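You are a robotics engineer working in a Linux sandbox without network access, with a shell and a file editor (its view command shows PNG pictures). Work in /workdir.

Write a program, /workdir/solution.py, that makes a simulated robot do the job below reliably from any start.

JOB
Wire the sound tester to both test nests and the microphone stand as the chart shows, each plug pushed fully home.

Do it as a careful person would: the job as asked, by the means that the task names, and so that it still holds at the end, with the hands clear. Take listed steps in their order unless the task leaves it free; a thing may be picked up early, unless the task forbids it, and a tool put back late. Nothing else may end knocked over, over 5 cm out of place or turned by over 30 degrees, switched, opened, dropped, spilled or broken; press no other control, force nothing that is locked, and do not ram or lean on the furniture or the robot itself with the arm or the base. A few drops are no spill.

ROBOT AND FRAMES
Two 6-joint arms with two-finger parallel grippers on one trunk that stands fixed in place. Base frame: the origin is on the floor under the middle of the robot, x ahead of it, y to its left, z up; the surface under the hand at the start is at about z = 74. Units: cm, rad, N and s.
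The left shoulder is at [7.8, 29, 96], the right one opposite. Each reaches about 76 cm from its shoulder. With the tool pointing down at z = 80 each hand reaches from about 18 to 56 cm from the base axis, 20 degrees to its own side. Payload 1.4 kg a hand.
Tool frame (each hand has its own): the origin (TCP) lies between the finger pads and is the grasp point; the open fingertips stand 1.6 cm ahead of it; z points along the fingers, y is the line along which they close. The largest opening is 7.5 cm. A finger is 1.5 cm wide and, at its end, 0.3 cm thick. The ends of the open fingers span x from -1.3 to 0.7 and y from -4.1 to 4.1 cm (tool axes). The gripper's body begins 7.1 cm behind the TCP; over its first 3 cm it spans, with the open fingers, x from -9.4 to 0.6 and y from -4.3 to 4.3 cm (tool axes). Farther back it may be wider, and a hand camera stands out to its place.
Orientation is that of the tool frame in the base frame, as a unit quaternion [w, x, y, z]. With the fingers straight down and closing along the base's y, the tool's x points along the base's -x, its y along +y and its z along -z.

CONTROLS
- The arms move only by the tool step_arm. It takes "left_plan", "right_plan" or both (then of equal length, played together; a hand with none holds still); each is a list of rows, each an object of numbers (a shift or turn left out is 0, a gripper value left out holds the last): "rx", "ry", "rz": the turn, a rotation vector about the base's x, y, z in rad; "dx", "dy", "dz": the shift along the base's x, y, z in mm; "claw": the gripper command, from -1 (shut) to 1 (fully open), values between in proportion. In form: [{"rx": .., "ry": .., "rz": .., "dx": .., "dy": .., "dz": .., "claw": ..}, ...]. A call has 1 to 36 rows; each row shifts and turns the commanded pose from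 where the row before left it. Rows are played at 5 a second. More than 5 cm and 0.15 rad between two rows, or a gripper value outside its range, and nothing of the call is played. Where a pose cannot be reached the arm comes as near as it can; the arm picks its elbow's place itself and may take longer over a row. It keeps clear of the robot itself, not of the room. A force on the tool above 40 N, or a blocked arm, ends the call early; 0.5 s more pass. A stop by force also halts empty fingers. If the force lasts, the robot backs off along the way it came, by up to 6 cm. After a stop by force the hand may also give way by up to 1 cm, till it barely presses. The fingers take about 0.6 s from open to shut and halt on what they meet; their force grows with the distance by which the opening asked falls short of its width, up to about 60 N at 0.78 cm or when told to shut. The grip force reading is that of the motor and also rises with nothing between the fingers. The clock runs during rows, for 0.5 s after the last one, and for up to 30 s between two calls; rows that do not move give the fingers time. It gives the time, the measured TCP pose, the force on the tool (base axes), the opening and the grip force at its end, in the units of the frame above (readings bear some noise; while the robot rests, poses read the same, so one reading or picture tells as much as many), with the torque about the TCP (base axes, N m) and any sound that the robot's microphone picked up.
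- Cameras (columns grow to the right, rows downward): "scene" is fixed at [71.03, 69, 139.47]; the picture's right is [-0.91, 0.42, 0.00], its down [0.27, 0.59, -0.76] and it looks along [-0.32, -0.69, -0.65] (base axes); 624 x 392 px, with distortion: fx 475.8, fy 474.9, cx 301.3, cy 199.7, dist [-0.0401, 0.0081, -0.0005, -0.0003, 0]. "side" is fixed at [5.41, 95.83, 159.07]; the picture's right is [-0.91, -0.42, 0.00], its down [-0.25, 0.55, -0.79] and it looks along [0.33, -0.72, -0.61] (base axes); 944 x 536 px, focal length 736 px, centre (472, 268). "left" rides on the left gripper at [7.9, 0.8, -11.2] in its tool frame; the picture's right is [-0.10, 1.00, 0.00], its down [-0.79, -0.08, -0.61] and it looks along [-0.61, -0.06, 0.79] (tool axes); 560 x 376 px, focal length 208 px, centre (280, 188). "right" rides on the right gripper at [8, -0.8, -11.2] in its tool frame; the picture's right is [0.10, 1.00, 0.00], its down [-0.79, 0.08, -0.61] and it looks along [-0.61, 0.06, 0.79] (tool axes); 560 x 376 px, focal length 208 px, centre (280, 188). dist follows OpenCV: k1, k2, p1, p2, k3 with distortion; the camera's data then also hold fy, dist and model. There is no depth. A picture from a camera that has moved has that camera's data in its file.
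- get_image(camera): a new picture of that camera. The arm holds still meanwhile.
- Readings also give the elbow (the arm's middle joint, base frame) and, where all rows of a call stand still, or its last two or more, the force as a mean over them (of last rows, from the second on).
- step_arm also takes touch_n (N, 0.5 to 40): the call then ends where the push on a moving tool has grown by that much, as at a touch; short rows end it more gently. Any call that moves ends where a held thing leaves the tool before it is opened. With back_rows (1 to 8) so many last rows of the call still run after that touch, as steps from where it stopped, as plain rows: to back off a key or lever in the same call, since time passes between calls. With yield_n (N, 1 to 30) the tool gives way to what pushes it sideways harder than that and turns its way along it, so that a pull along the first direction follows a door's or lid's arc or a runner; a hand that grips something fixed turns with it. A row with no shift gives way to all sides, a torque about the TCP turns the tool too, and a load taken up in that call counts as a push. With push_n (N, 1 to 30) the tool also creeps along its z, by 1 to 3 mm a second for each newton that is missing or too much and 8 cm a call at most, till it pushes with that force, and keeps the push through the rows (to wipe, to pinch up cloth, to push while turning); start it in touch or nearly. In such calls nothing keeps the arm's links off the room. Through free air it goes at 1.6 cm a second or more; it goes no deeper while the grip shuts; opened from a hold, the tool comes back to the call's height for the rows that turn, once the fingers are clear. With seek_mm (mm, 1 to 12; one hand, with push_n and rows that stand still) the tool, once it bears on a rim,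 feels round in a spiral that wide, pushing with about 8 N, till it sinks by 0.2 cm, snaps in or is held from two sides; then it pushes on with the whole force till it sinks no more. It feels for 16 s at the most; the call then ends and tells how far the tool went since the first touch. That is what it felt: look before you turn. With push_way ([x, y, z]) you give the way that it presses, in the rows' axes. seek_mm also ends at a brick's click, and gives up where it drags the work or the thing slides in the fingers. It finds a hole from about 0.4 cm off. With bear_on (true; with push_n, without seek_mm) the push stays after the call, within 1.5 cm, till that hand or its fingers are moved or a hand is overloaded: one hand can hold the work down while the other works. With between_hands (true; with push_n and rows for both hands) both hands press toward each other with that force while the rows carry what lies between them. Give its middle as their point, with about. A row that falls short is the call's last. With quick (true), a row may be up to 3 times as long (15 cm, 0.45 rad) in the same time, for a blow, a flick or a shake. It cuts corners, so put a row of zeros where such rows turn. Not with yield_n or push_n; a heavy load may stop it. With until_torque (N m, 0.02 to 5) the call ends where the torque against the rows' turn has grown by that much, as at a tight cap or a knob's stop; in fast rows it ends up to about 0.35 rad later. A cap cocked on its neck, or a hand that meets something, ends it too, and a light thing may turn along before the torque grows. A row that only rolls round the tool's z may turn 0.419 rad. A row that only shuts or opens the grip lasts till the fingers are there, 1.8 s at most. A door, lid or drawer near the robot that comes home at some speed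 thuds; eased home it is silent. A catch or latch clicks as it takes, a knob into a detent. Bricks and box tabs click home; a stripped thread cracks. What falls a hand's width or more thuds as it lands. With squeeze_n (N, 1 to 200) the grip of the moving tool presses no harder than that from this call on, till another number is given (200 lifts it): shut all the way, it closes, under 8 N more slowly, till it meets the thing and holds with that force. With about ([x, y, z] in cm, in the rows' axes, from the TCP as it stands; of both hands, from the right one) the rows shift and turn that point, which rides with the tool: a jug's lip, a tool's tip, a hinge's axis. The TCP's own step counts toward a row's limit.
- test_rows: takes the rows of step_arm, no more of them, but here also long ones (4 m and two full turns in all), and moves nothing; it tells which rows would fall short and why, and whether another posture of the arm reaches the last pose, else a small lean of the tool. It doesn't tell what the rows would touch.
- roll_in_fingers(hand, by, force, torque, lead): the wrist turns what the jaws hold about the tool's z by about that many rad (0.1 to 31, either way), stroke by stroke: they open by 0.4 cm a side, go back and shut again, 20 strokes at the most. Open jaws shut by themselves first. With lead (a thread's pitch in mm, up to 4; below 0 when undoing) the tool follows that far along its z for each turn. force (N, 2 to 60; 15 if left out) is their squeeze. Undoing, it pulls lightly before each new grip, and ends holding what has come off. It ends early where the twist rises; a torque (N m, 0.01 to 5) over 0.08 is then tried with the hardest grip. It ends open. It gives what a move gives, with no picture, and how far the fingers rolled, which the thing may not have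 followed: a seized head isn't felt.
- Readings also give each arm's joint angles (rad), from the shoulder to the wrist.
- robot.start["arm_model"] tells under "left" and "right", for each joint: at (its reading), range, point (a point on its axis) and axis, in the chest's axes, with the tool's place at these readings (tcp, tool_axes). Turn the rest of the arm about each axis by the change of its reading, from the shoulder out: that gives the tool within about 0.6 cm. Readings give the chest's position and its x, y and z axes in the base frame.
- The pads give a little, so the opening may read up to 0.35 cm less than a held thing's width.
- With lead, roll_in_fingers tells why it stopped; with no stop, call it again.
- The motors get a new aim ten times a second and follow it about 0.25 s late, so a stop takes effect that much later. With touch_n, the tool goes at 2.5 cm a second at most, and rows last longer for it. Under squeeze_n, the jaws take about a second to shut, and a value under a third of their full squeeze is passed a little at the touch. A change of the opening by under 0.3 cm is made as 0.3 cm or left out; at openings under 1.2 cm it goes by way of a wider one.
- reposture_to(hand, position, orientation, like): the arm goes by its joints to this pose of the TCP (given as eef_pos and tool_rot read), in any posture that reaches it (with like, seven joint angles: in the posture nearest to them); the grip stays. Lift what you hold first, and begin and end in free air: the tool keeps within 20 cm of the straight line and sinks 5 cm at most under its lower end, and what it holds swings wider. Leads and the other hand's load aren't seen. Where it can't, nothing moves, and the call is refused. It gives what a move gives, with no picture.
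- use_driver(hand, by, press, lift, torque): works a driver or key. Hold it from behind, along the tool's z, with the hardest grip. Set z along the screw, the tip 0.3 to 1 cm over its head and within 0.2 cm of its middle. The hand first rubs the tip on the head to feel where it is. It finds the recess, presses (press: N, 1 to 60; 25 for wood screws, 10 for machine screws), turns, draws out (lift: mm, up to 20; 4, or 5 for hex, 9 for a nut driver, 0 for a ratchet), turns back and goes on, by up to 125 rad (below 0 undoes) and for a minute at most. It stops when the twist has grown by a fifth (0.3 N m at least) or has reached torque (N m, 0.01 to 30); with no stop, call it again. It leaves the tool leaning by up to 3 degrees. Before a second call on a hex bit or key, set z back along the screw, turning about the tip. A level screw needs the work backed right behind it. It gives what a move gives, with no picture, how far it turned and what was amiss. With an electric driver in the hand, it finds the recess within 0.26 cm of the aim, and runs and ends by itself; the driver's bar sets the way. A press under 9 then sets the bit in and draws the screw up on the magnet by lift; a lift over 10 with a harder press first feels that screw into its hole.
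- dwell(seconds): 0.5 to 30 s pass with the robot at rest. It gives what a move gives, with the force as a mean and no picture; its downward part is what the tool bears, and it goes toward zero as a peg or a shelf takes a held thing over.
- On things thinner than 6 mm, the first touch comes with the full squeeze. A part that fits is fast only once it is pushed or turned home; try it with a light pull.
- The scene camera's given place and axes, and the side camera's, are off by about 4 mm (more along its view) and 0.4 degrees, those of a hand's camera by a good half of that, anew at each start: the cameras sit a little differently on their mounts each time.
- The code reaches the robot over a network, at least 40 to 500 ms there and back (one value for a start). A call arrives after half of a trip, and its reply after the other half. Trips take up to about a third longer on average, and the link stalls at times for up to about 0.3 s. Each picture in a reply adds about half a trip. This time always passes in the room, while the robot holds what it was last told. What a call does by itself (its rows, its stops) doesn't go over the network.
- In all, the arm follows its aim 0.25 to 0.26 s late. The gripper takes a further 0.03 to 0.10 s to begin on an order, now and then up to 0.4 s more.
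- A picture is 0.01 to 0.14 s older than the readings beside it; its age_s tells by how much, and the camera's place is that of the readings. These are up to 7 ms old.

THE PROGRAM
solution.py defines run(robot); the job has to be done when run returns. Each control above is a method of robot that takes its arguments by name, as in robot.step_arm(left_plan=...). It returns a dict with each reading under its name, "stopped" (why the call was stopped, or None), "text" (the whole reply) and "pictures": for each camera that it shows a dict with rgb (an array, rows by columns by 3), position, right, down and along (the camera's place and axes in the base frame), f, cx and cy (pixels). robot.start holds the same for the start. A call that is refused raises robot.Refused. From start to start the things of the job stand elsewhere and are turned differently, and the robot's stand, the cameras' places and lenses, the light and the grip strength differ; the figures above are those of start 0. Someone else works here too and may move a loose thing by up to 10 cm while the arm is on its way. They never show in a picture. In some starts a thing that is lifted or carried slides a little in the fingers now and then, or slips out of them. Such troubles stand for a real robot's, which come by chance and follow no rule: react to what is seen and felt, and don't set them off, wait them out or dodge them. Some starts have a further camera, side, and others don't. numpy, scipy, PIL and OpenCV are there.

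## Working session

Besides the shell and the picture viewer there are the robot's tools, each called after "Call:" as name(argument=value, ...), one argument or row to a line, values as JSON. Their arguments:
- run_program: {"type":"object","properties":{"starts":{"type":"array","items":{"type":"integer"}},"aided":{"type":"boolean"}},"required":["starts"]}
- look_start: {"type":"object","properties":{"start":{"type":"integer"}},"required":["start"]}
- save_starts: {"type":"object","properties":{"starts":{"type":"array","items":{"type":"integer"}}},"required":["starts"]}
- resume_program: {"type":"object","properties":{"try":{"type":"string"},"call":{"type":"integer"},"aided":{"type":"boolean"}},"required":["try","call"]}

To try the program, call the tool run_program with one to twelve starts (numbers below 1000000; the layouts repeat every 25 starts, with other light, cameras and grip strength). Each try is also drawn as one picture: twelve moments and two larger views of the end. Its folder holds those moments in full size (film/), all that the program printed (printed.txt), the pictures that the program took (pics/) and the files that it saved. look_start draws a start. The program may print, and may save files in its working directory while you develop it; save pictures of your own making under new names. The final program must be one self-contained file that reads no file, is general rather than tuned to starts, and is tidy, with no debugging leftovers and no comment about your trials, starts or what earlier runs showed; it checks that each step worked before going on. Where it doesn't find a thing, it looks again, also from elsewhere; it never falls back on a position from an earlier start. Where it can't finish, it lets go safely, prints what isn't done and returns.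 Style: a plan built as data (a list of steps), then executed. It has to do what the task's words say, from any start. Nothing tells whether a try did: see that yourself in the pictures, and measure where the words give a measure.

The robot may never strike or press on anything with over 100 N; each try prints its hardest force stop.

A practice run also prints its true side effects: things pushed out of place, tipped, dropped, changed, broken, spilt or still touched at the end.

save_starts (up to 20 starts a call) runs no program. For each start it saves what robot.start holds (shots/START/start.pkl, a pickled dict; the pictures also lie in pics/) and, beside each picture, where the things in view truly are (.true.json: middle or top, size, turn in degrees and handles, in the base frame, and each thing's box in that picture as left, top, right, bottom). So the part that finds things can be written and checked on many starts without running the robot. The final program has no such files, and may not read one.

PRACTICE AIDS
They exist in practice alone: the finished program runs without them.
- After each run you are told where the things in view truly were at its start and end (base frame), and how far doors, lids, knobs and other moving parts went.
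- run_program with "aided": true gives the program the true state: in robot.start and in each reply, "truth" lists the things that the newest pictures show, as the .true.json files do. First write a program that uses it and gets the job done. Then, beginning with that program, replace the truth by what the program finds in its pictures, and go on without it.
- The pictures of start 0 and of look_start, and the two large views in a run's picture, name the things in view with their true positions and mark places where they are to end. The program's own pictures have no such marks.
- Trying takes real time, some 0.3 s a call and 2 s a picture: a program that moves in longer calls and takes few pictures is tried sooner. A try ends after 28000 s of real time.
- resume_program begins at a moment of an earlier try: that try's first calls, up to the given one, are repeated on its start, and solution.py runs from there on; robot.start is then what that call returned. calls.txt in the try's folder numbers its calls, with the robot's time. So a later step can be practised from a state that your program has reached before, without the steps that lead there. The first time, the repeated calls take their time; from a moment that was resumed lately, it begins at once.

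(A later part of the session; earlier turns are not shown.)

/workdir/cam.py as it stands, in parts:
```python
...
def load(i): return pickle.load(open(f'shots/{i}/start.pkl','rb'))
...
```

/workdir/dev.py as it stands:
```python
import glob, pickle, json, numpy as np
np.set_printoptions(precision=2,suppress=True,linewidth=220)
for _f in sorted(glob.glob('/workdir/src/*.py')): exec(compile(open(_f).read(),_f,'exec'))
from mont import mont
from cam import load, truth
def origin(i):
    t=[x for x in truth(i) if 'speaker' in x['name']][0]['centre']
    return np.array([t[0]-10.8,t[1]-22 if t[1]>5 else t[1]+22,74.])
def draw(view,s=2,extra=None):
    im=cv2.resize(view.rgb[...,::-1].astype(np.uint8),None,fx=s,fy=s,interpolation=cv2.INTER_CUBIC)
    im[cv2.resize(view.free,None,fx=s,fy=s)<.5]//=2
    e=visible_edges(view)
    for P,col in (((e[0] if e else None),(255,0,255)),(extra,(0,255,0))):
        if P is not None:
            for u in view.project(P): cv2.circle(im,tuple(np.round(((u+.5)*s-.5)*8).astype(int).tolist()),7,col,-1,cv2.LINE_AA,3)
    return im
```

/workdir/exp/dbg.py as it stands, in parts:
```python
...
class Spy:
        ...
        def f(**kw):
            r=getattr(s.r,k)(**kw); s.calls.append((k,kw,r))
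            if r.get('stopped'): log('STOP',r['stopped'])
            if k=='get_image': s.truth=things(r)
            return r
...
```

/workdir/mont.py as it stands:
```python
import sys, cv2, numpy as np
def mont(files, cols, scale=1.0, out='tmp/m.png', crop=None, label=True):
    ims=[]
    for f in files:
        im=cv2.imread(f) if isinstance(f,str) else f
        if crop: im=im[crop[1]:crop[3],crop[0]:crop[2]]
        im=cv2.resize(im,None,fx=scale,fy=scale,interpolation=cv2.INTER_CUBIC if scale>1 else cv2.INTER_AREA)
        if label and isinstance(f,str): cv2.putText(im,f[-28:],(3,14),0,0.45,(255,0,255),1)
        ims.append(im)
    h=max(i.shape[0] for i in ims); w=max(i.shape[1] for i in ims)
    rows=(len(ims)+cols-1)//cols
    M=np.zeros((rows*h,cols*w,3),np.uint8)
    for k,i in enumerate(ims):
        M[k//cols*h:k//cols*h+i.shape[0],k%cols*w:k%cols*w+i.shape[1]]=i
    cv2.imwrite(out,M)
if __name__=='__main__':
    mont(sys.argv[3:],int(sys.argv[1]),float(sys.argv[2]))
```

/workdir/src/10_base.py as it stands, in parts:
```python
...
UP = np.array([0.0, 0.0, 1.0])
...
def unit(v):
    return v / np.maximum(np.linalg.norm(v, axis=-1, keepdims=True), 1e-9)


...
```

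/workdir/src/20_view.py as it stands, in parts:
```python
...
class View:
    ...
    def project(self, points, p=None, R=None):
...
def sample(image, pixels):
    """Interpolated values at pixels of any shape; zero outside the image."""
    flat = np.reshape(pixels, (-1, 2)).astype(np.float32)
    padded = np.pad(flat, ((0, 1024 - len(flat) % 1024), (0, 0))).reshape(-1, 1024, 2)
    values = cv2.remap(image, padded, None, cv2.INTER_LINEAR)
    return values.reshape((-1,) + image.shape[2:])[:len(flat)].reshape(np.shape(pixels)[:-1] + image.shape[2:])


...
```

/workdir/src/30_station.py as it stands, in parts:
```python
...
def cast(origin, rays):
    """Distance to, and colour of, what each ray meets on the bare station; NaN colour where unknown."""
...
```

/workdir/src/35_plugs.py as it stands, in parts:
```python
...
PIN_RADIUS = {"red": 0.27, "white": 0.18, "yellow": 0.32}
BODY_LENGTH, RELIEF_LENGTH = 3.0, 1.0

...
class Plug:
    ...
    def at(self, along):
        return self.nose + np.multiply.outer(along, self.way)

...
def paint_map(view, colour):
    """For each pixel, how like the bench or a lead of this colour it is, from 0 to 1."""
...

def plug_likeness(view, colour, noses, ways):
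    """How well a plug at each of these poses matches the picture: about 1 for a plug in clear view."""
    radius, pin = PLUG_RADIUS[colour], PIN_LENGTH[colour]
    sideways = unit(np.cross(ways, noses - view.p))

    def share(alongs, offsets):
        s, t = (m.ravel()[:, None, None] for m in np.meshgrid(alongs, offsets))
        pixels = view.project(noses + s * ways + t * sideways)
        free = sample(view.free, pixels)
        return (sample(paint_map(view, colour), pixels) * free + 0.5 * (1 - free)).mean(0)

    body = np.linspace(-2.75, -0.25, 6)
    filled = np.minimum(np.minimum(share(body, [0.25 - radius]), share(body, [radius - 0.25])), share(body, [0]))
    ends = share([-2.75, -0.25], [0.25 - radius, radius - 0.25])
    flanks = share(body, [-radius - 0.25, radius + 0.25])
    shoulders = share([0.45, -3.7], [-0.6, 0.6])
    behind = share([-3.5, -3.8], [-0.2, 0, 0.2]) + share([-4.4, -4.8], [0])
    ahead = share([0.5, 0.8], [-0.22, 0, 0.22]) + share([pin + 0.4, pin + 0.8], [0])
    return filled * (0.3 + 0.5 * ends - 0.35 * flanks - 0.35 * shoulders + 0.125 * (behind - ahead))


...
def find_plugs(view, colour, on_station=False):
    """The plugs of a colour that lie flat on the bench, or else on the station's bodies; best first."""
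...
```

View /workdir/tmp/m.png

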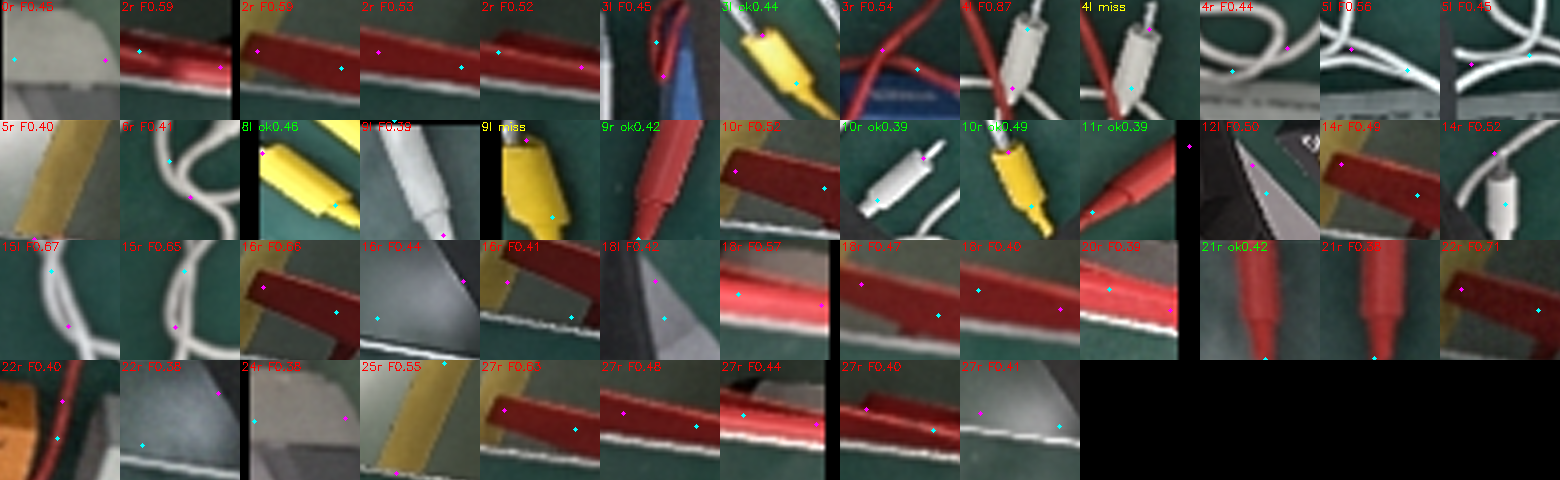

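```bash
cd /workdir && python3 - <<'E'
s=open('src/35_plugs.py').read()
s=s.replace('''def plug_likeness(view''','''def lead_map(view, colour):
    """Like paint_map, but one half where the gripper or a lead of another colour is in the way."""
    if ("lead", colour) not in view.maps:
        others = np.max([paint_map(view, other) for other in ("red", "yellow") if other != colour], 0)
        hidden = np.maximum(1 - view.free, cv2.dilate(others, np.ones((2, 2))) * (1 - paint_map(view, colour)))
        view.maps["lead", colour] = paint_map(view, colour) * (1 - hidden) + 0.5 * hidden - 0.5
    return view.maps["lead", colour]


def plug_likeness(view''').replace("Like paint_map, but one half where the gripper or a lead of another colour is in the way.","Evidence for a lead of this colour, from -0.5 to 0.5; none where the gripper or another lead is in the way.")
s=s.replace('''        pixels = view.project(noses + s * ways + t * sideways)
        free = sample(view.free, pixels)
        return (sample(paint_map(view, colour), pixels) * free + 0.5 * (1 - free)).mean(0)
''','''        return 0.5 + sample(lead_map(view, colour), view.project(noses + s * ways + t * sideways)).mean(0)
''')
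s=s.replace("BODY_LENGTH, RELIEF_LENGTH = 3.0, 1.0","BODY_LENGTH, RELIEF_LENGTH, CABLE_LENGTH = 3.0, 1.0, 30.0")
s+='''

def trace_cable(view, plug, others):
    """The cost of following the cable along the bench from a plug to each of the others."""
    step, bends = 0.5, np.radians([-24, -12, -5, 0, 5, 12, 24])
    flat = np.array([1.0, 1.0, 0.0])
    spots = plug.at(-BODY_LENGTH - RELIEF_LENGTH)[None] * flat + UP * 0.25
    angles, costs = np.array([np.arctan2(-plug.way[1], -plug.way[0])]), np.zeros(1)
    best = np.full(len(others), 25.0); LL=np.zeros(len(others))
    for length in np.arange(step, CABLE_LENGTH + 4, step):
        angles = (angles[:, None] + bends).ravel()
        ways = np.c_[np.cos(angles), np.sin(angles), 0 * angles]
        spots = np.repeat(spots, len(bends), 0) + step * ways
        rays = spots - view.p
        in_sight = cast(view.p, unit(rays))[0] > np.linalg.norm(rays, axis=1) - 0.5
        evidence = sample(lead_map(view, plug.colour), view.project(spots)) * in_sight
        costs = (costs[:, None] + 2.5 * bends ** 2).ravel() + 0.5 - evidence
        order = np.argsort(costs)
        cells = np.round(np.c_[spots[order, :2] / 0.3, angles[order] / 0.2]) @ [1, 1e3, 1e6]
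        keep = order[np.sort(np.unique(cells, return_index=True)[1])[:300]]
        spots, angles, costs, ways = spots[keep], angles[keep], costs[keep], ways[keep]
        for i, other in enumerate(others):
            gap = np.linalg.norm((spots - other.at(-BODY_LENGTH - RELIEF_LENGTH)) * flat, axis=1)
            arrival = costs + 4 * gap ** 2 + 8 * (1 - ways @ other.way)
            c = arrival.min() + WL * (length - CABLE_LENGTH) ** 2
            if c<best[i]: best[i]=c; LL[i]=length
    return best,LL
WL=0.0
'''
open('src/35_plugs.py','w').write(s)
E
cat > a12.py <<'E'
from dev import *
import time
R=pickle.load(open('tmp/V.pkl','rb')); t0=time.time()
for st,(V,T) in enumerate(R[:25]):
    line='%2d'%st
    for k in ('left','right','scene'):
        v=V[k]; v.maps={}; F=find_plugs(v,'white'); W=[t for t in T if t.colour=='white']
        P=[min(F,key=lambda f:np.linalg.norm(f.middle-t.middle)) for t in W] if F else []
        if not P or max(np.linalg.norm(p.middle-t.middle)+3*(1-p.way@t.way) for p,t in zip(P,W))>1: line+=' | -'; continue
        j=min(range(1,4),key=lambda j:abs(np.linalg.norm(W[0].nose-W[j].nose)-5.1)+abs((W[0].nose-W[j].nose)@W[0].way)+10*(1-W[0].way@W[j].way)); P=[P[0],P[j]]+[P[i] for i in range(1,4) if i!=j]
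        r=[trace_cable(v,p,P) for p in P]; C=np.array([x[0] for x in r]); C=np.minimum(C,C.T)
        line+=' | %.1f %.1f L %.1f %.1f vs %.1f %.1f'%(C[0,1],C[2,3],r[0][1][1],r[2][1][3],C[0,2]+C[1,3],C[0,3]+C[1,2])
    print(line)
print(time.time()-t0)
E
python3 a12.py
```

```text
 0 | 2.9 12.7 L 33.5 6.0 vs 50.0 50.0 | 6.7 20.1 L 33.5 33.5 vs 50.0 50.0 | 10.2 13.1 L 33.5 5.5 vs 50.0 50.0
 1 | 3.3 5.3 L 33.5 33.5 vs 8.8 7.6 | 3.1 5.3 L 22.0 33.5 vs 8.7 5.5 | 5.0 4.9 L 22.5 33.5 vs 9.4 7.7
 2 | 3.2 13.3 L 33.5 33.5 vs 50.0 50.0 | 2.9 20.9 L 33.5 4.0 vs 50.0 50.0 | 8.4 15.7 L 33.5 33.5 vs 50.0 50.0
 3 | 3.6 25.0 L 33.5 0.0 vs 50.0 50.0 | 3.2 17.9 L 33.5 33.5 vs 50.0 50.0 | 4.7 16.8 L 33.5 33.5 vs 50.0 50.0
 4 | 2.9 6.9 L 33.5 5.0 vs 12.9 13.2 | 2.9 7.4 L 33.5 0.0 vs 11.2 11.7 | 5.1 8.8 L 33.5 0.0 vs 16.1 16.8
 5 | 22.9 23.4 L 0.0 0.0 vs 17.1 30.6 | - | 4.9 25.0 L 16.5 0.0 vs 17.1 8.6
 6 | 17.9 19.6 L 5.0 33.5 vs 18.0 17.2 | 17.0 13.3 L 6.5 33.5 vs 14.8 15.3 | 18.0 19.1 L 5.0 33.5 vs 19.9 19.6
 7 | 3.8 7.1 L 33.5 7.5 vs 50.0 50.0 | 4.1 17.7 L 33.5 5.5 vs 50.0 50.0 | -
 8 | 2.2 25.0 L 33.5 0.0 vs 50.0 50.0 | 2.5 11.2 L 33.5 0.0 vs 50.0 50.0 | 3.0 25.0 L 33.5 0.0 vs 50.0 50.0
 9 | - | - | 4.7 14.0 L 14.0 33.5 vs 16.5 10.3
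10 | 4.2 16.0 L 33.5 33.5 vs 28.4 28.6 | - | 5.0 11.5 L 33.5 33.5 vs 26.2 29.3
11 | 3.4 25.0 L 33.5 0.0 vs 50.0 50.0 | 3.3 13.1 L 33.5 6.0 vs 50.0 50.0 | 25.0 13.4 L 0.0 6.0 vs 50.0 50.0
12 | 4.1 17.3 L 18.5 33.5 vs 10.8 6.8 | 3.9 14.7 L 18.5 33.5 vs 10.6 6.7 | 3.9 21.5 L 19.0 33.5 vs 11.2 7.3
13 | 3.2 6.9 L 33.5 33.5 vs 27.7 30.9 | 7.8 6.8 L 33.5 0.0 vs 31.3 30.9 | -
14 | 3.2 25.0 L 32.5 0.0 vs 26.4 27.0 | - | -
15 | 2.4 19.3 L 33.5 0.0 vs 27.0 28.1 | 2.4 20.2 L 33.5 0.0 vs 27.0 29.2 | 4.2 13.8 L 33.5 33.5 vs 28.5 29.4
16 | 4.2 19.0 L 33.5 33.5 vs 50.0 50.0 | 25.0 25.0 L 0.0 0.0 vs 50.0 32.1 | 25.0 16.5 L 0.0 33.5 vs 48.9 50.0
17 | 7.0 4.3 L 33.0 10.0 vs 40.6 40.7 | - | 20.1 4.8 L 33.5 9.5 vs 40.9 41.4
18 | 3.7 14.0 L 33.5 33.5 vs 50.0 50.0 | 25.0 15.6 L 0.0 33.5 vs 33.7 34.5 | -
19 | 8.2 15.8 L 33.5 0.0 vs 32.5 30.5 | 12.7 12.2 L 32.5 33.5 vs 33.4 31.0 | 8.0 23.7 L 33.5 33.5 vs 28.0 30.3
20 | 3.0 4.8 L 33.5 7.5 vs 15.4 34.7 | - | 6.4 5.2 L 33.5 7.5 vs 11.3 37.7
21 | 3.2 14.7 L 33.5 33.5 vs 24.7 30.3 | 3.3 19.3 L 33.5 0.0 vs 29.4 31.2 | 25.0 25.0 L 0.0 0.0 vs 48.7 32.1
22 | 2.3 12.9 L 33.5 33.5 vs 50.0 50.0 | 2.6 12.4 L 33.5 33.5 vs 50.0 50.0 | -
23 | 6.4 19.3 L 33.5 33.5 vs 28.4 50.0 | 3.7 14.3 L 33.5 33.5 vs 26.3 50.0 | 10.6 24.0 L 33.5 33.5 vs 34.6 33.2
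24 | 2.7 25.0 L 33.5 0.0 vs 32.0 33.4 | 3.7 25.0 L 33.5 0.0 vs 31.0 33.0 | 4.2 23.0 L 33.5 0.0 vs 34.0 33.4
80.94311213493347
```

```bash
cd /workdir && ls -la . src exp runs && wc -l src/*.py exp/*.py && cat src/10_base.py src/20_view.py src/30_station.py
```

```text
.:
total 144
drwxr-xr-x 10 agent agent  4096 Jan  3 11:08 .
drwxr-xr-x 22 root  root   4096 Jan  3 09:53 ..
drwxr-xr-x  2 agent agent  4096 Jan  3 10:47 __pycache__
-rw-r--r--  1 agent agent   670 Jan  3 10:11 a1.py
-rw-r--r--  1 agent agent   382 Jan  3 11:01 a10.py
-rw-r--r--  1 agent agent  1746 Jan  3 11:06 a11.py
-rw-r--r--  1 agent agent   926 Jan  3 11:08 a12.py
-rw-r--r--  1 agent agent  1710 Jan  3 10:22 a2.py
-rw-r--r--  1 agent agent   928 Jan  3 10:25 a3.py
-rw-r--r--  1 agent agent  3022 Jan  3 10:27 a4.py
-rw-r--r--  1 agent agent  1314 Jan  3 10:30 a5.py
-rw-r--r--  1 agent agent   257 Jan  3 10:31 a6.py
-rw-r--r--  1 agent agent   913 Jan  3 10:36 a7.py
-rw-r--r--  1 agent agent  2962 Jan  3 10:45 a8.py
-rw-r--r--  1 agent agent  1035 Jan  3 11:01 a9.py
-rw-r--r--  1 agent agent  1613 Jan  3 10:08 cam.py
-rw-r--r--  1 agent agent   844 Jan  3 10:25 dev.py
drwxr-xr-x  2 agent agent  4096 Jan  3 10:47 exp
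-rw-r--r--  1 agent agent  1575 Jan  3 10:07 kin.py
-rwxr-xr-x  1 agent agent   222 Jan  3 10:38 mk.sh
-rw-r--r--  1 agent agent   822 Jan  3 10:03 mont.py
drwxr-xr-x  2 agent agent  4096 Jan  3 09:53 pics
drwxr-xr-x 16 agent agent  4096 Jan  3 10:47 runs
drwxr-xr-x 30 agent agent  4096 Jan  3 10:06 shots
-rw-r--r--  1 agent agent 31755 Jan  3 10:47 solution.py
drwxr-xr-x  2 agent agent  4096 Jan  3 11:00 src
drwxr-xr-x  3 agent agent  4096 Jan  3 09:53 start0
drwxr-xr-x  2 agent agent  4096 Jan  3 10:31 tmp
-rw-r--r--  1 agent agent   758 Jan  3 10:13 v.py

exp:
total 60
drwxr-xr-x  2 agent agent 4096 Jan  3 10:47 .
drwxr-xr-x 10 agent agent 4096 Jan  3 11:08 ..
-rw-r--r--  1 agent agent 1293 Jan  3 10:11 arm.py
-rw-r--r--  1 agent agent  820 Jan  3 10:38 dbg.py
-rw-r--r--  1 agent agent  966 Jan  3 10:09 e1.py
-rw-r--r--  1 agent agent 1600 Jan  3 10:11 e2.py
-rw-r--r--  1 agent agent  779 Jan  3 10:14 e3.py
-rw-r--r--  1 agent agent 1262 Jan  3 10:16 e4.py
-rw-r--r--  1 agent agent  907 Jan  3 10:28 e5.py
-rw-r--r--  1 agent agent 4795 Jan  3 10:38 e6.py
-rw-r--r--  1 agent agent 5813 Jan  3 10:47 e7.py
-rw-r--r--  1 agent agent 2041 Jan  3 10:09 lib.py
-rw-r--r--  1 agent agent 1425 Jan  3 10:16 lib2.py

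runs:
total 64
drwxr-xr-x 16 agent agent 4096 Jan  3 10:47 .
drwxr-xr-x 10 agent agent 4096 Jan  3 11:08 ..
drwxr-xr-x  4 agent agent 4096 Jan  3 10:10 003_start0
drwxr-xr-x  4 agent agent 4096 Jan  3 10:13 004_start0
drwxr-xr-x  4 agent agent 4096 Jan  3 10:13 004_start1
drwxr-xr-x  4 agent agent 4096 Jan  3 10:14 005_start0
drwxr-xr-x  4 agent agent 4096 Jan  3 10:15 006_start0
drwxr-xr-x  4 agent agent 4096 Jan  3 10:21 007_start0
drwxr-xr-x  4 agent agent 4096 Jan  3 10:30 008_start0
drwxr-xr-x  4 agent agent 4096 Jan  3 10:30 008_start1
drwxr-xr-x  4 agent agent 4096 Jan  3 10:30 008_start2
drwxr-xr-x  4 agent agent 4096 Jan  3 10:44 009_start1
drwxr-xr-x  4 agent agent 4096 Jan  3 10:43 009_start2
drwxr-xr-x  4 agent agent 4096 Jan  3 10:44 009_start6
drwxr-xr-x  4 agent agent 4096 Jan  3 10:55 010_start1
drwxr-xr-x  4 agent agent 4096 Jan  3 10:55 010_start6

src:
total 60
drwxr-xr-x  2 agent agent  4096 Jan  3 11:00 .
drwxr-xr-x 10 agent agent  4096 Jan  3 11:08 ..
-rw-r--r--  1 agent agent   820 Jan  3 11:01 10_base.py
-rw-r--r--  1 agent agent  4876 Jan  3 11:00 20_view.py
-rw-r--r--  1 agent agent 10284 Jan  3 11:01 30_station.py
-rw-r--r--  1 agent agent  9677 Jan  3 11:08 35_plugs.py
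-rw-r--r--  1 agent agent  7297 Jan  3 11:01 40_arm.py
-rw-r--r--  1 agent agent  4169 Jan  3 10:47 50_motion.py
   37 src/10_base.py
   91 src/20_view.py
  193 src/30_station.py
  187 src/35_plugs.py
  143 src/40_arm.py
   94 src/50_motion.py
   30 exp/arm.py
   21 exp/dbg.py
   14 exp/e1.py
   31 exp/e2.py
   14 exp/e3.py
   23 exp/e4.py
   14 exp/e5.py
   64 exp/e6.py
   77 exp/e7.py
   35 exp/lib.py
   25 exp/lib2.py
 1093 total
import itertools
from dataclasses import dataclass, field

import cv2
import numpy as np
from scipy import ndimage
from scipy.spatial.transform import Rotation

HANDS = ("left", "right")
UP = np.array([0.0, 0.0, 1.0])


def turn(vector):
    return cv2.Rodrigues(np.asarray(vector, float))[0]


def turn_between(start, end):
    return Rotation.from_matrix(end @ start.T).as_rotvec()


def unit(v):
    return v / np.maximum(np.linalg.norm(v, axis=-1, keepdims=True), 1e-9)


def wrap(angle):
    return (angle + np.pi) % (2 * np.pi) - np.pi


def heading(angle):
    return np.array([np.cos(angle), np.sin(angle), 0.0])


def tool_axes(yaw, pitch):
    """Fingers down, leant forward by pitch, then turned about the vertical by yaw."""
    return turn([0, 0, yaw]) @ turn([0, -pitch, 0]) @ np.diag([-1.0, 1.0, -1.0])


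# ---------------------------------------------------------------- pictures

class View:
    """A picture with its camera; the columns of R are right, down and along."""

    def __init__(self, data):
        self.p = np.array(data["position"], float)
        self.R = Rotation.from_matrix(np.array([data["right"], data["down"], data["along"]]).T).as_matrix()
        self.K = np.array([[data["f"], 0, data["cx"] - 0.5], [0, data.get("fy", data["f"]), data["cy"] - 0.5],
                           [0, 0, 1.0]])
        self.dist = np.array(data.get("dist", np.zeros(5)), float)
        self.rgb = np.asarray(data["rgb"], np.float32)
        self.lab = cv2.cvtColor(self.rgb / 255, cv2.COLOR_RGB2Lab)
        self.free = np.ones(self.rgb.shape[:2], np.float32)
        self.maps, self.quality = {}, 0.0

    def project(self, points, p=None, R=None):
        local = (points - (self.p if p is None else p)) @ (self.R if R is None else R)
        depth = np.maximum(local[..., 2], 1e-3)
        x, y = np.clip(local[..., 0] / depth, -3, 3), np.clip(local[..., 1] / depth, -3, 3)
        k1, k2, p1, p2, k3 = self.dist
        r = np.minimum(x * x + y * y, 1.0)
        gain = 1 + r * (k1 + r * (k2 + r * k3))
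        x, y = x * gain + 2 * p1 * x * y + p2 * (r + 2 * x * x), y * gain + p1 * (r + 2 * y * y) + 2 * p2 * x * y
        return np.stack([x * self.K[0, 0] + self.K[0, 2], y * self.K[1, 1] + self.K[1, 2]], -1)

    def rays(self, pixels):
        flat = cv2.undistortPoints(np.reshape(pixels, (-1, 1, 2)).astype(float), self.K, self.dist)[:, 0]
        return unit(np.c_[flat, np.ones(len(flat))] @ self.R.T).reshape(np.shape(pixels)[:-1] + (3,))

    def sees(self, points):
        return sample(self.free, self.project(points)) > 0.99


def sample(image, pixels):
    """Interpolated values at pixels of any shape; zero outside the image."""
    flat = np.reshape(pixels, (-1, 2)).astype(np.float32)
    padded = np.pad(flat, ((0, 1024 - len(flat) % 1024), (0, 0))).reshape(-1, 1024, 2)
    values = cv2.remap(image, padded, None, cv2.INTER_LINEAR)
    return values.reshape((-1,) + image.shape[2:])[:len(flat)].reshape(np.shape(pixels)[:-1] + image.shape[2:])


def across(view, points, tangents):
    """Pixels of points on edges, and the edges' normals in the picture."""
    pixels = view.project(points)
    along = unit(view.project(points + 0.05 * tangents) - pixels)
    return pixels, np.stack([along[:, 1], -along[:, 0]], -1)


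def find_edges(view, pixels, normals, reach, contrast=None, spread=1.5):
    """Offset along each normal to the likeliest edge, and a weight for it.

    contrast is the expected direction of the colour step, or zero where it is unknown."""
    steps = np.arange(-reach - 1, reach + 1.01, 0.5)
    side = np.stack([-normals[:, 1], normals[:, 0]], -1)
    places = pixels[:, None] + steps[None, :, None] * normals[:, None]
    profile = np.mean([sample(view.lab, places + t * side[:, None]) for t in np.linspace(-spread, spread, 5)], 0)
    slope = ndimage.gaussian_filter1d(profile, 1.4, axis=1, order=1, mode="nearest") * 2
    strength = np.linalg.norm(slope, axis=2)
    if contrast is not None:
        strength = np.where(contrast.any(1)[:, None], np.einsum("nsc,nc->ns", slope, contrast), strength)
    peak = np.zeros(strength.shape, bool)
    peak[:, 2:-2] = (strength[:, 2:-2] >= strength[:, 1:-3]) & (strength[:, 2:-2] > strength[:, 3:-1])
    merit = np.where(peak, np.sqrt(np.maximum(strength, 0)) * np.exp(-0.7 * (steps / reach) ** 2), 0)
    best, rows = np.clip(merit.argmax(1), 1, len(steps) - 2), np.arange(len(pixels))
    a, b, c = (strength[rows, best + i] for i in (-1, 0, 1))
    offset = steps[best] + np.clip(0.25 * (a - c) / np.minimum(a - 2 * b + c, -1e-6), -0.5, 0.5)
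    clear = (sample(view.free, places[:, [0, -1]]) > 0.99).all(1)
    return offset, np.clip((b - 1.0) / 4.0, 0, 1) * (merit.max(1) > 0) * clear


def fit_edges(place, start, prior, information, pixels, normals, weights, scale):
    """Robust least squares for the parameters with which place() puts its pixels on the found edges."""
    x = start.copy()
    for _ in range(5):
        now = place(x)
        error = ((now - pixels) * normals).sum(1)
        jacobian = np.stack([((place(x + d) - now) * normals).sum(1) for d in 1e-4 * np.eye(len(x))], 1) / 1e-4
        w = weights / (1 + (error / scale) ** 2) ** 2
        normal = (jacobian.T * w) @ jacobian + information
        x = x - np.linalg.solve(normal, (jacobian.T * w) @ error + information @ (x - prior))
    return x, normal, ((place(x) - pixels) * normals).sum(1)


def tint(rgb):
    """Colour apart from brightness, and a little of the brightness."""
    total = rgb.sum(-1) + 40
    return np.stack([(rgb[..., 0] - rgb[..., 1]) / total, (rgb[..., 2] - (rgb[..., 0] + rgb[..., 1]) / 2) / total,
                     0.1 * np.log(total)], -1).astype(np.float32)


# ---------------------------------------------------------------- the station

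# Build of the station in cm. Origin: on the bench under the tester's middle socket.
BODIES = {  # lowest corner, highest corner, colour
    "nest 1": ((-3.0, 15.8, 0.1), (16.0, 28.2, 4.2), (55, 95, 160)),
    "tester": ((-3.0, -12.0, 0.1), (19.4, 12.0, 4.8), (180, 185, 182)),
    "nest 2": ((-3.0, -28.2, 0.1), (16.0, -15.8, 4.2), (215, 120, 40)),
    "stand": ((-3.0, -37.1, 0.1), (11.9, -31.3, 4.2), (55, 55, 60)),
}
SPEAKERS = [((6.3, y - 5.3, 4.2), (15.3, y + 5.3, 9.0)) for y in (22.0, -22.0)]
SOCKETS = {  # body, place along the row, colour
    "nest 1 AUDIO": ("nest 1", 24.6, "white"), "nest 1 POWER": ("nest 1", 19.4, "red"),
    "tester POWER 1": ("tester", 9.0, "red"), "tester AUDIO 1": ("tester", 4.5, "white"),
    "tester AUDIO 2": ("tester", 0.0, "white"), "tester POWER 2": ("tester", -4.5, "red"),
    "tester MIC": ("tester", -9.0, "yellow"), "nest 2 POWER": ("nest 2", -19.4, "red"),
    "nest 2 AUDIO": ("nest 2", -24.6, "white"), "stand MIC": ("stand", -34.2, "yellow"),
}
RING_RADIUS, BEVEL = 1.12, 0.28
BENCH = 74.0  # about, above the floor
PAINT = {"red": (190, 55, 55), "white": (225, 225, 222), "yellow": (220, 185, 50), "bench": (40, 85, 72)}


def socket_place(name):
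    body, y, _ = SOCKETS[name]
    return np.array([0.0, y, BODIES[body][1][2]])


def ground_height(points, margin=0.0):
    """Height of the station's bodies, or of the bench, under points."""
    height = np.zeros(np.shape(points)[:-1])
    for low, high, *_ in list(BODIES.values()) + SPEAKERS:
        over = ((points[..., :2] > np.subtract(low[:2], margin)) & (points[..., :2] < np.add(high[:2], margin))).all(-1)
        height = np.maximum(height, over * high[2])
    return height


def cast(origin, rays):
    """Distance to, and colour of, what each ray meets on the bare station; NaN colour where unknown."""
    rays = np.where(np.abs(rays) < 1e-9, 1e-9, rays)
    distance = np.where(rays[..., 2] < 0, -origin[2] / rays[..., 2], 1e3)
    spot = origin + rays * distance[..., None]
    on_bench = (np.abs(spot[..., 0] + 6) < 26) & (np.abs(spot[..., 1] + 3) < 37)
    colour = np.where(on_bench[..., None], PAINT["bench"], np.nan)
    for low, high, paint in list(BODIES.values()) + [(*s, (np.nan,) * 3) for s in SPEAKERS]:
        a, b = (low - origin) / rays, (high - origin) / rays
        enter = np.minimum(a, b)
        near = enter.max(-1)
        hit = (near < np.maximum(a, b).min(-1)) & (near > 0) & (near < distance)
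        distance = np.where(hit, near, distance)
        colour[hit] = np.where(enter[hit].argmax(-1) == 2, 1.0, 0.7)[:, None] * paint
    spot = origin + rays * distance[..., None]
    for name, (_, _, paint) in SOCKETS.items():
        colour[np.linalg.norm(spot - socket_place(name), axis=-1) < RING_RADIUS] = PAINT[paint]
    return distance, colour


def station_edges(eye):
    """Points along the bodies' rounded edges and the sockets' rings, their tangents, and how far each is trusted."""
    points, tangents, outward = [], [], []
    for low, high, _ in BODIES.values():
        core = np.array([low, high]) + [[BEVEL], [-BEVEL]]
        for axis, count in enumerate((18, 24, 9)):
            u, v = (axis + 1) % 3, (axis + 2) % 3
            for i, j, t in np.ndindex(2, 2, count):
                point, out = np.zeros((2, 3))
                point[[axis, u, v]] = np.interp(t, (-1, count), core[:, axis]), core[i, u], core[j, v]
                out[[u, v]] = 2 * i - 1, 2 * j - 1
                points.append(point)
                tangents.append(np.eye(3)[axis])
                outward.append(out / np.sqrt(2))
    grazing = unit(np.cross(tangents, np.array(points) - eye))
    lean = (grazing * outward).sum(1, keepdims=True)
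    outline = np.abs(lean) > 0.707
    keep = outline[:, 0] | (np.array(outward)[:, 2] > 0)
    trust = list(np.where(outline[:, 0], 0.5, 0.2)[keep])
    points = list((points + BEVEL * np.where(outline, grazing * np.sign(lean), outward))[keep])
    tangents = list(np.array(tangents)[keep])
    for name in SOCKETS:
        for angle in np.arange(20) * np.pi / 10:
            points.append(socket_place(name) + RING_RADIUS * heading(angle))
            tangents.append(heading(angle + np.pi / 2))
            trust.append(1.0)
    return np.array(points), np.array(tangents), np.array(trust)


def visible_edges(view):
    """The station's edges in sight, with the colour step that each should show."""
    points, tangents, trust = station_edges(view.p)
    rays = points - view.p
    keep = view.sees(points) & (cast(view.p, unit(rays))[0] > np.linalg.norm(rays, axis=1) - 1.0)
    points, tangents, trust = points[keep], tangents[keep], trust[keep]
    if len(points) < 20:
        return None
    pixels, normals = across(view, points, tangents)
    sides = np.stack([cast(view.p, view.rays(pixels + s * normals))[1] for s in (-1.0, 1.0)])
    lab = cv2.cvtColor(np.nan_to_num(sides).astype(np.float32) / 255, cv2.COLOR_RGB2Lab)
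    step = lab[1] - lab[0]
    telling = ~np.isnan(sides).any((0, 2)) & (np.linalg.norm(step[:, 1:], axis=1) + 0.5 * abs(step[:, 0]) > 20)
    return points, tangents, trust, unit(step) * telling[:, None]


def aim_by_colour(view, reach):
    """Turn the camera so that the station's painted areas fall where the picture has them."""
    size = np.array(view.free.shape[::-1]) // 2
    margin = reach // 2
    grid = np.stack(np.meshgrid(*(np.arange(-margin, n + margin) * 2 + 0.5 for n in size)), -1)
    model = tint(cast(view.p, view.rays(grid))[1])
    known = (~np.isnan(model[..., 0])).astype(np.float32)
    free = (cv2.resize(view.free, size, interpolation=cv2.INTER_AREA) > 0.99).astype(np.float32)
    seen = tint(cv2.resize(view.rgb, size, interpolation=cv2.INTER_AREA))
    best = (-np.inf, None)
    for roll in np.arange(-2, 3) * reach * 0.0015:
        spin = cv2.getRotationMatrix2D(tuple(view.K[:2, 2] / 2 + margin), np.degrees(roll), 1)
        a, mask = (cv2.warpAffine(m, spin, known.shape[::-1]) for m in (np.nan_to_num(model), known))
        score = masked_match(a, mask, seen, free)
        row, column = np.unravel_index(score.argmax(), score.shape)
        if score.max() > best[0]:
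            best = (score.max(), np.array([-(row - margin) * 2 / view.K[0, 0], (column - margin) * 2 / view.K[0, 0], roll]))
    view.R = view.R @ turn(best[1])
    return best[0]


def masked_match(large, large_mask, small, small_mask):
    """Normalised correlation of two masked colour images at each place of the small one in the large."""
    def slide(a, b):
        return cv2.matchTemplate(np.float32(a), np.float32(b), cv2.TM_CCORR)
    count = np.maximum(slide(large_mask, small_mask), 1)
    cross = spread_a = spread_b = 0
    for c in range(3):
        a, b = large[..., c] * large_mask, small[..., c] * small_mask
        sum_a, sum_b = slide(a, small_mask), slide(large_mask, b)
        cross = cross + slide(a, b) - sum_a * sum_b / count
        spread_a = spread_a + slide(a * large[..., c], small_mask) - sum_a ** 2 / count
        spread_b = spread_b + slide(large_mask, b * small[..., c]) - sum_b ** 2 / count
    return cross / np.sqrt(np.maximum(spread_a, 1) * np.maximum(spread_b, 1))


def register(view, pivot, covariance, reaches, by_colour=False):
    """Fit the camera's pose to the station's edges.

    Gives the share of edges found, the change (a shift, and a turn about pivot) and its covariance."""
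    p0, R0 = view.p, view.R
    if by_colour:
        aim_by_colour(view, 40)
    first_turn = turn_between(R0, view.R)
    x = np.r_[p0 - pivot - turn(first_turn) @ (p0 - pivot), first_turn]

    def pose(x):
        change = turn(x[3:])
        return pivot + x[:3] + change @ (p0 - pivot), change @ R0

    for reach in reaches:
        edges = visible_edges(view)
        if edges is None:
            return 0.0, x, covariance
        points, tangents, trust, contrast = edges
        pixels, normals = across(view, points, tangents)
        offset, weights = find_edges(view, pixels, normals, reach, contrast)
        x, normal, error = fit_edges(lambda x: view.project(points, *pose(x)), x, np.zeros(6), np.linalg.inv(covariance),
                                     pixels + offset[:, None] * normals, normals, weights * trust,
                                     0.35 * reach + 0.3)
        view.p, view.R = pose(x)
    return np.mean((np.abs(error) < 1.0) & (weights > 0)), x, np.linalg.inv(normal)


def find_station(view):
    """Move a view from the base frame into the station's; gives the base's place and heading there, or None."""
    def grid(xs, ys):
        return np.stack(np.broadcast_arrays(xs[:, None], ys[None], 4.4), -1)

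    area, around = grid(np.arange(5, 95, 0.5), np.arange(-80, 80, 0.5)), grid(np.arange(-20, 20, 0.5), np.arange(-44, 44, 0.5))
    area = area + UP * BENCH
    seen, free = tint(sample(view.rgb, view.project(area))), np.float32(view.sees(area))

    def match(angle, eye):
        spots, eye = around @ turn(UP * angle), eye @ turn(UP * angle)
        model = tint(cast(eye, unit(spots - eye))[1])
        known = np.float32(~np.isnan(model[..., 0]) & (np.abs(spots[..., 0] - 2) < 13))
        score = masked_match(seen, free, np.nan_to_num(model), known)
        score *= (cv2.matchTemplate(free, known, cv2.TM_CCORR).clip(0) / known.sum()) ** 0.3
        return score.max(), angle, area[np.unravel_index(score.argmax(), score.shape)] - around[0, 0]

    p, R, fits = view.p, view.R, []
    rough = max((match(angle, UP * 1000) for angle in (-0.25, 0, 0.25)), key=lambda guess: guess[0])[2]
    guesses = sorted((match(angle, p - rough) for angle in np.radians(np.arange(-24, 25, 3))), key=lambda guess: -guess[0])
    for (_, angle, origin), by_colour in itertools.product(guesses[:3], (False, True)):
        view.p, view.R = (p - origin) @ turn(UP * angle), turn(-UP * angle) @ R
        doubt = np.diag([1.5, 1.5, 0.8, 0.03, 0.03, 0.06]) ** 2
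        fits.append((register(view, np.zeros(3), doubt, (8, 5, 3, 2, 2), by_colour)[0], view.p, view.R))
    view.quality, view.p, view.R = max(fits, key=lambda fit: fit[0])
    base = view.R @ R.T
    angle = np.arctan2(base[1, 0], base[0, 0])
    return np.r_[turn(UP * angle) @ (view.p @ base - p), angle] if view.quality > 0.65 else None
```

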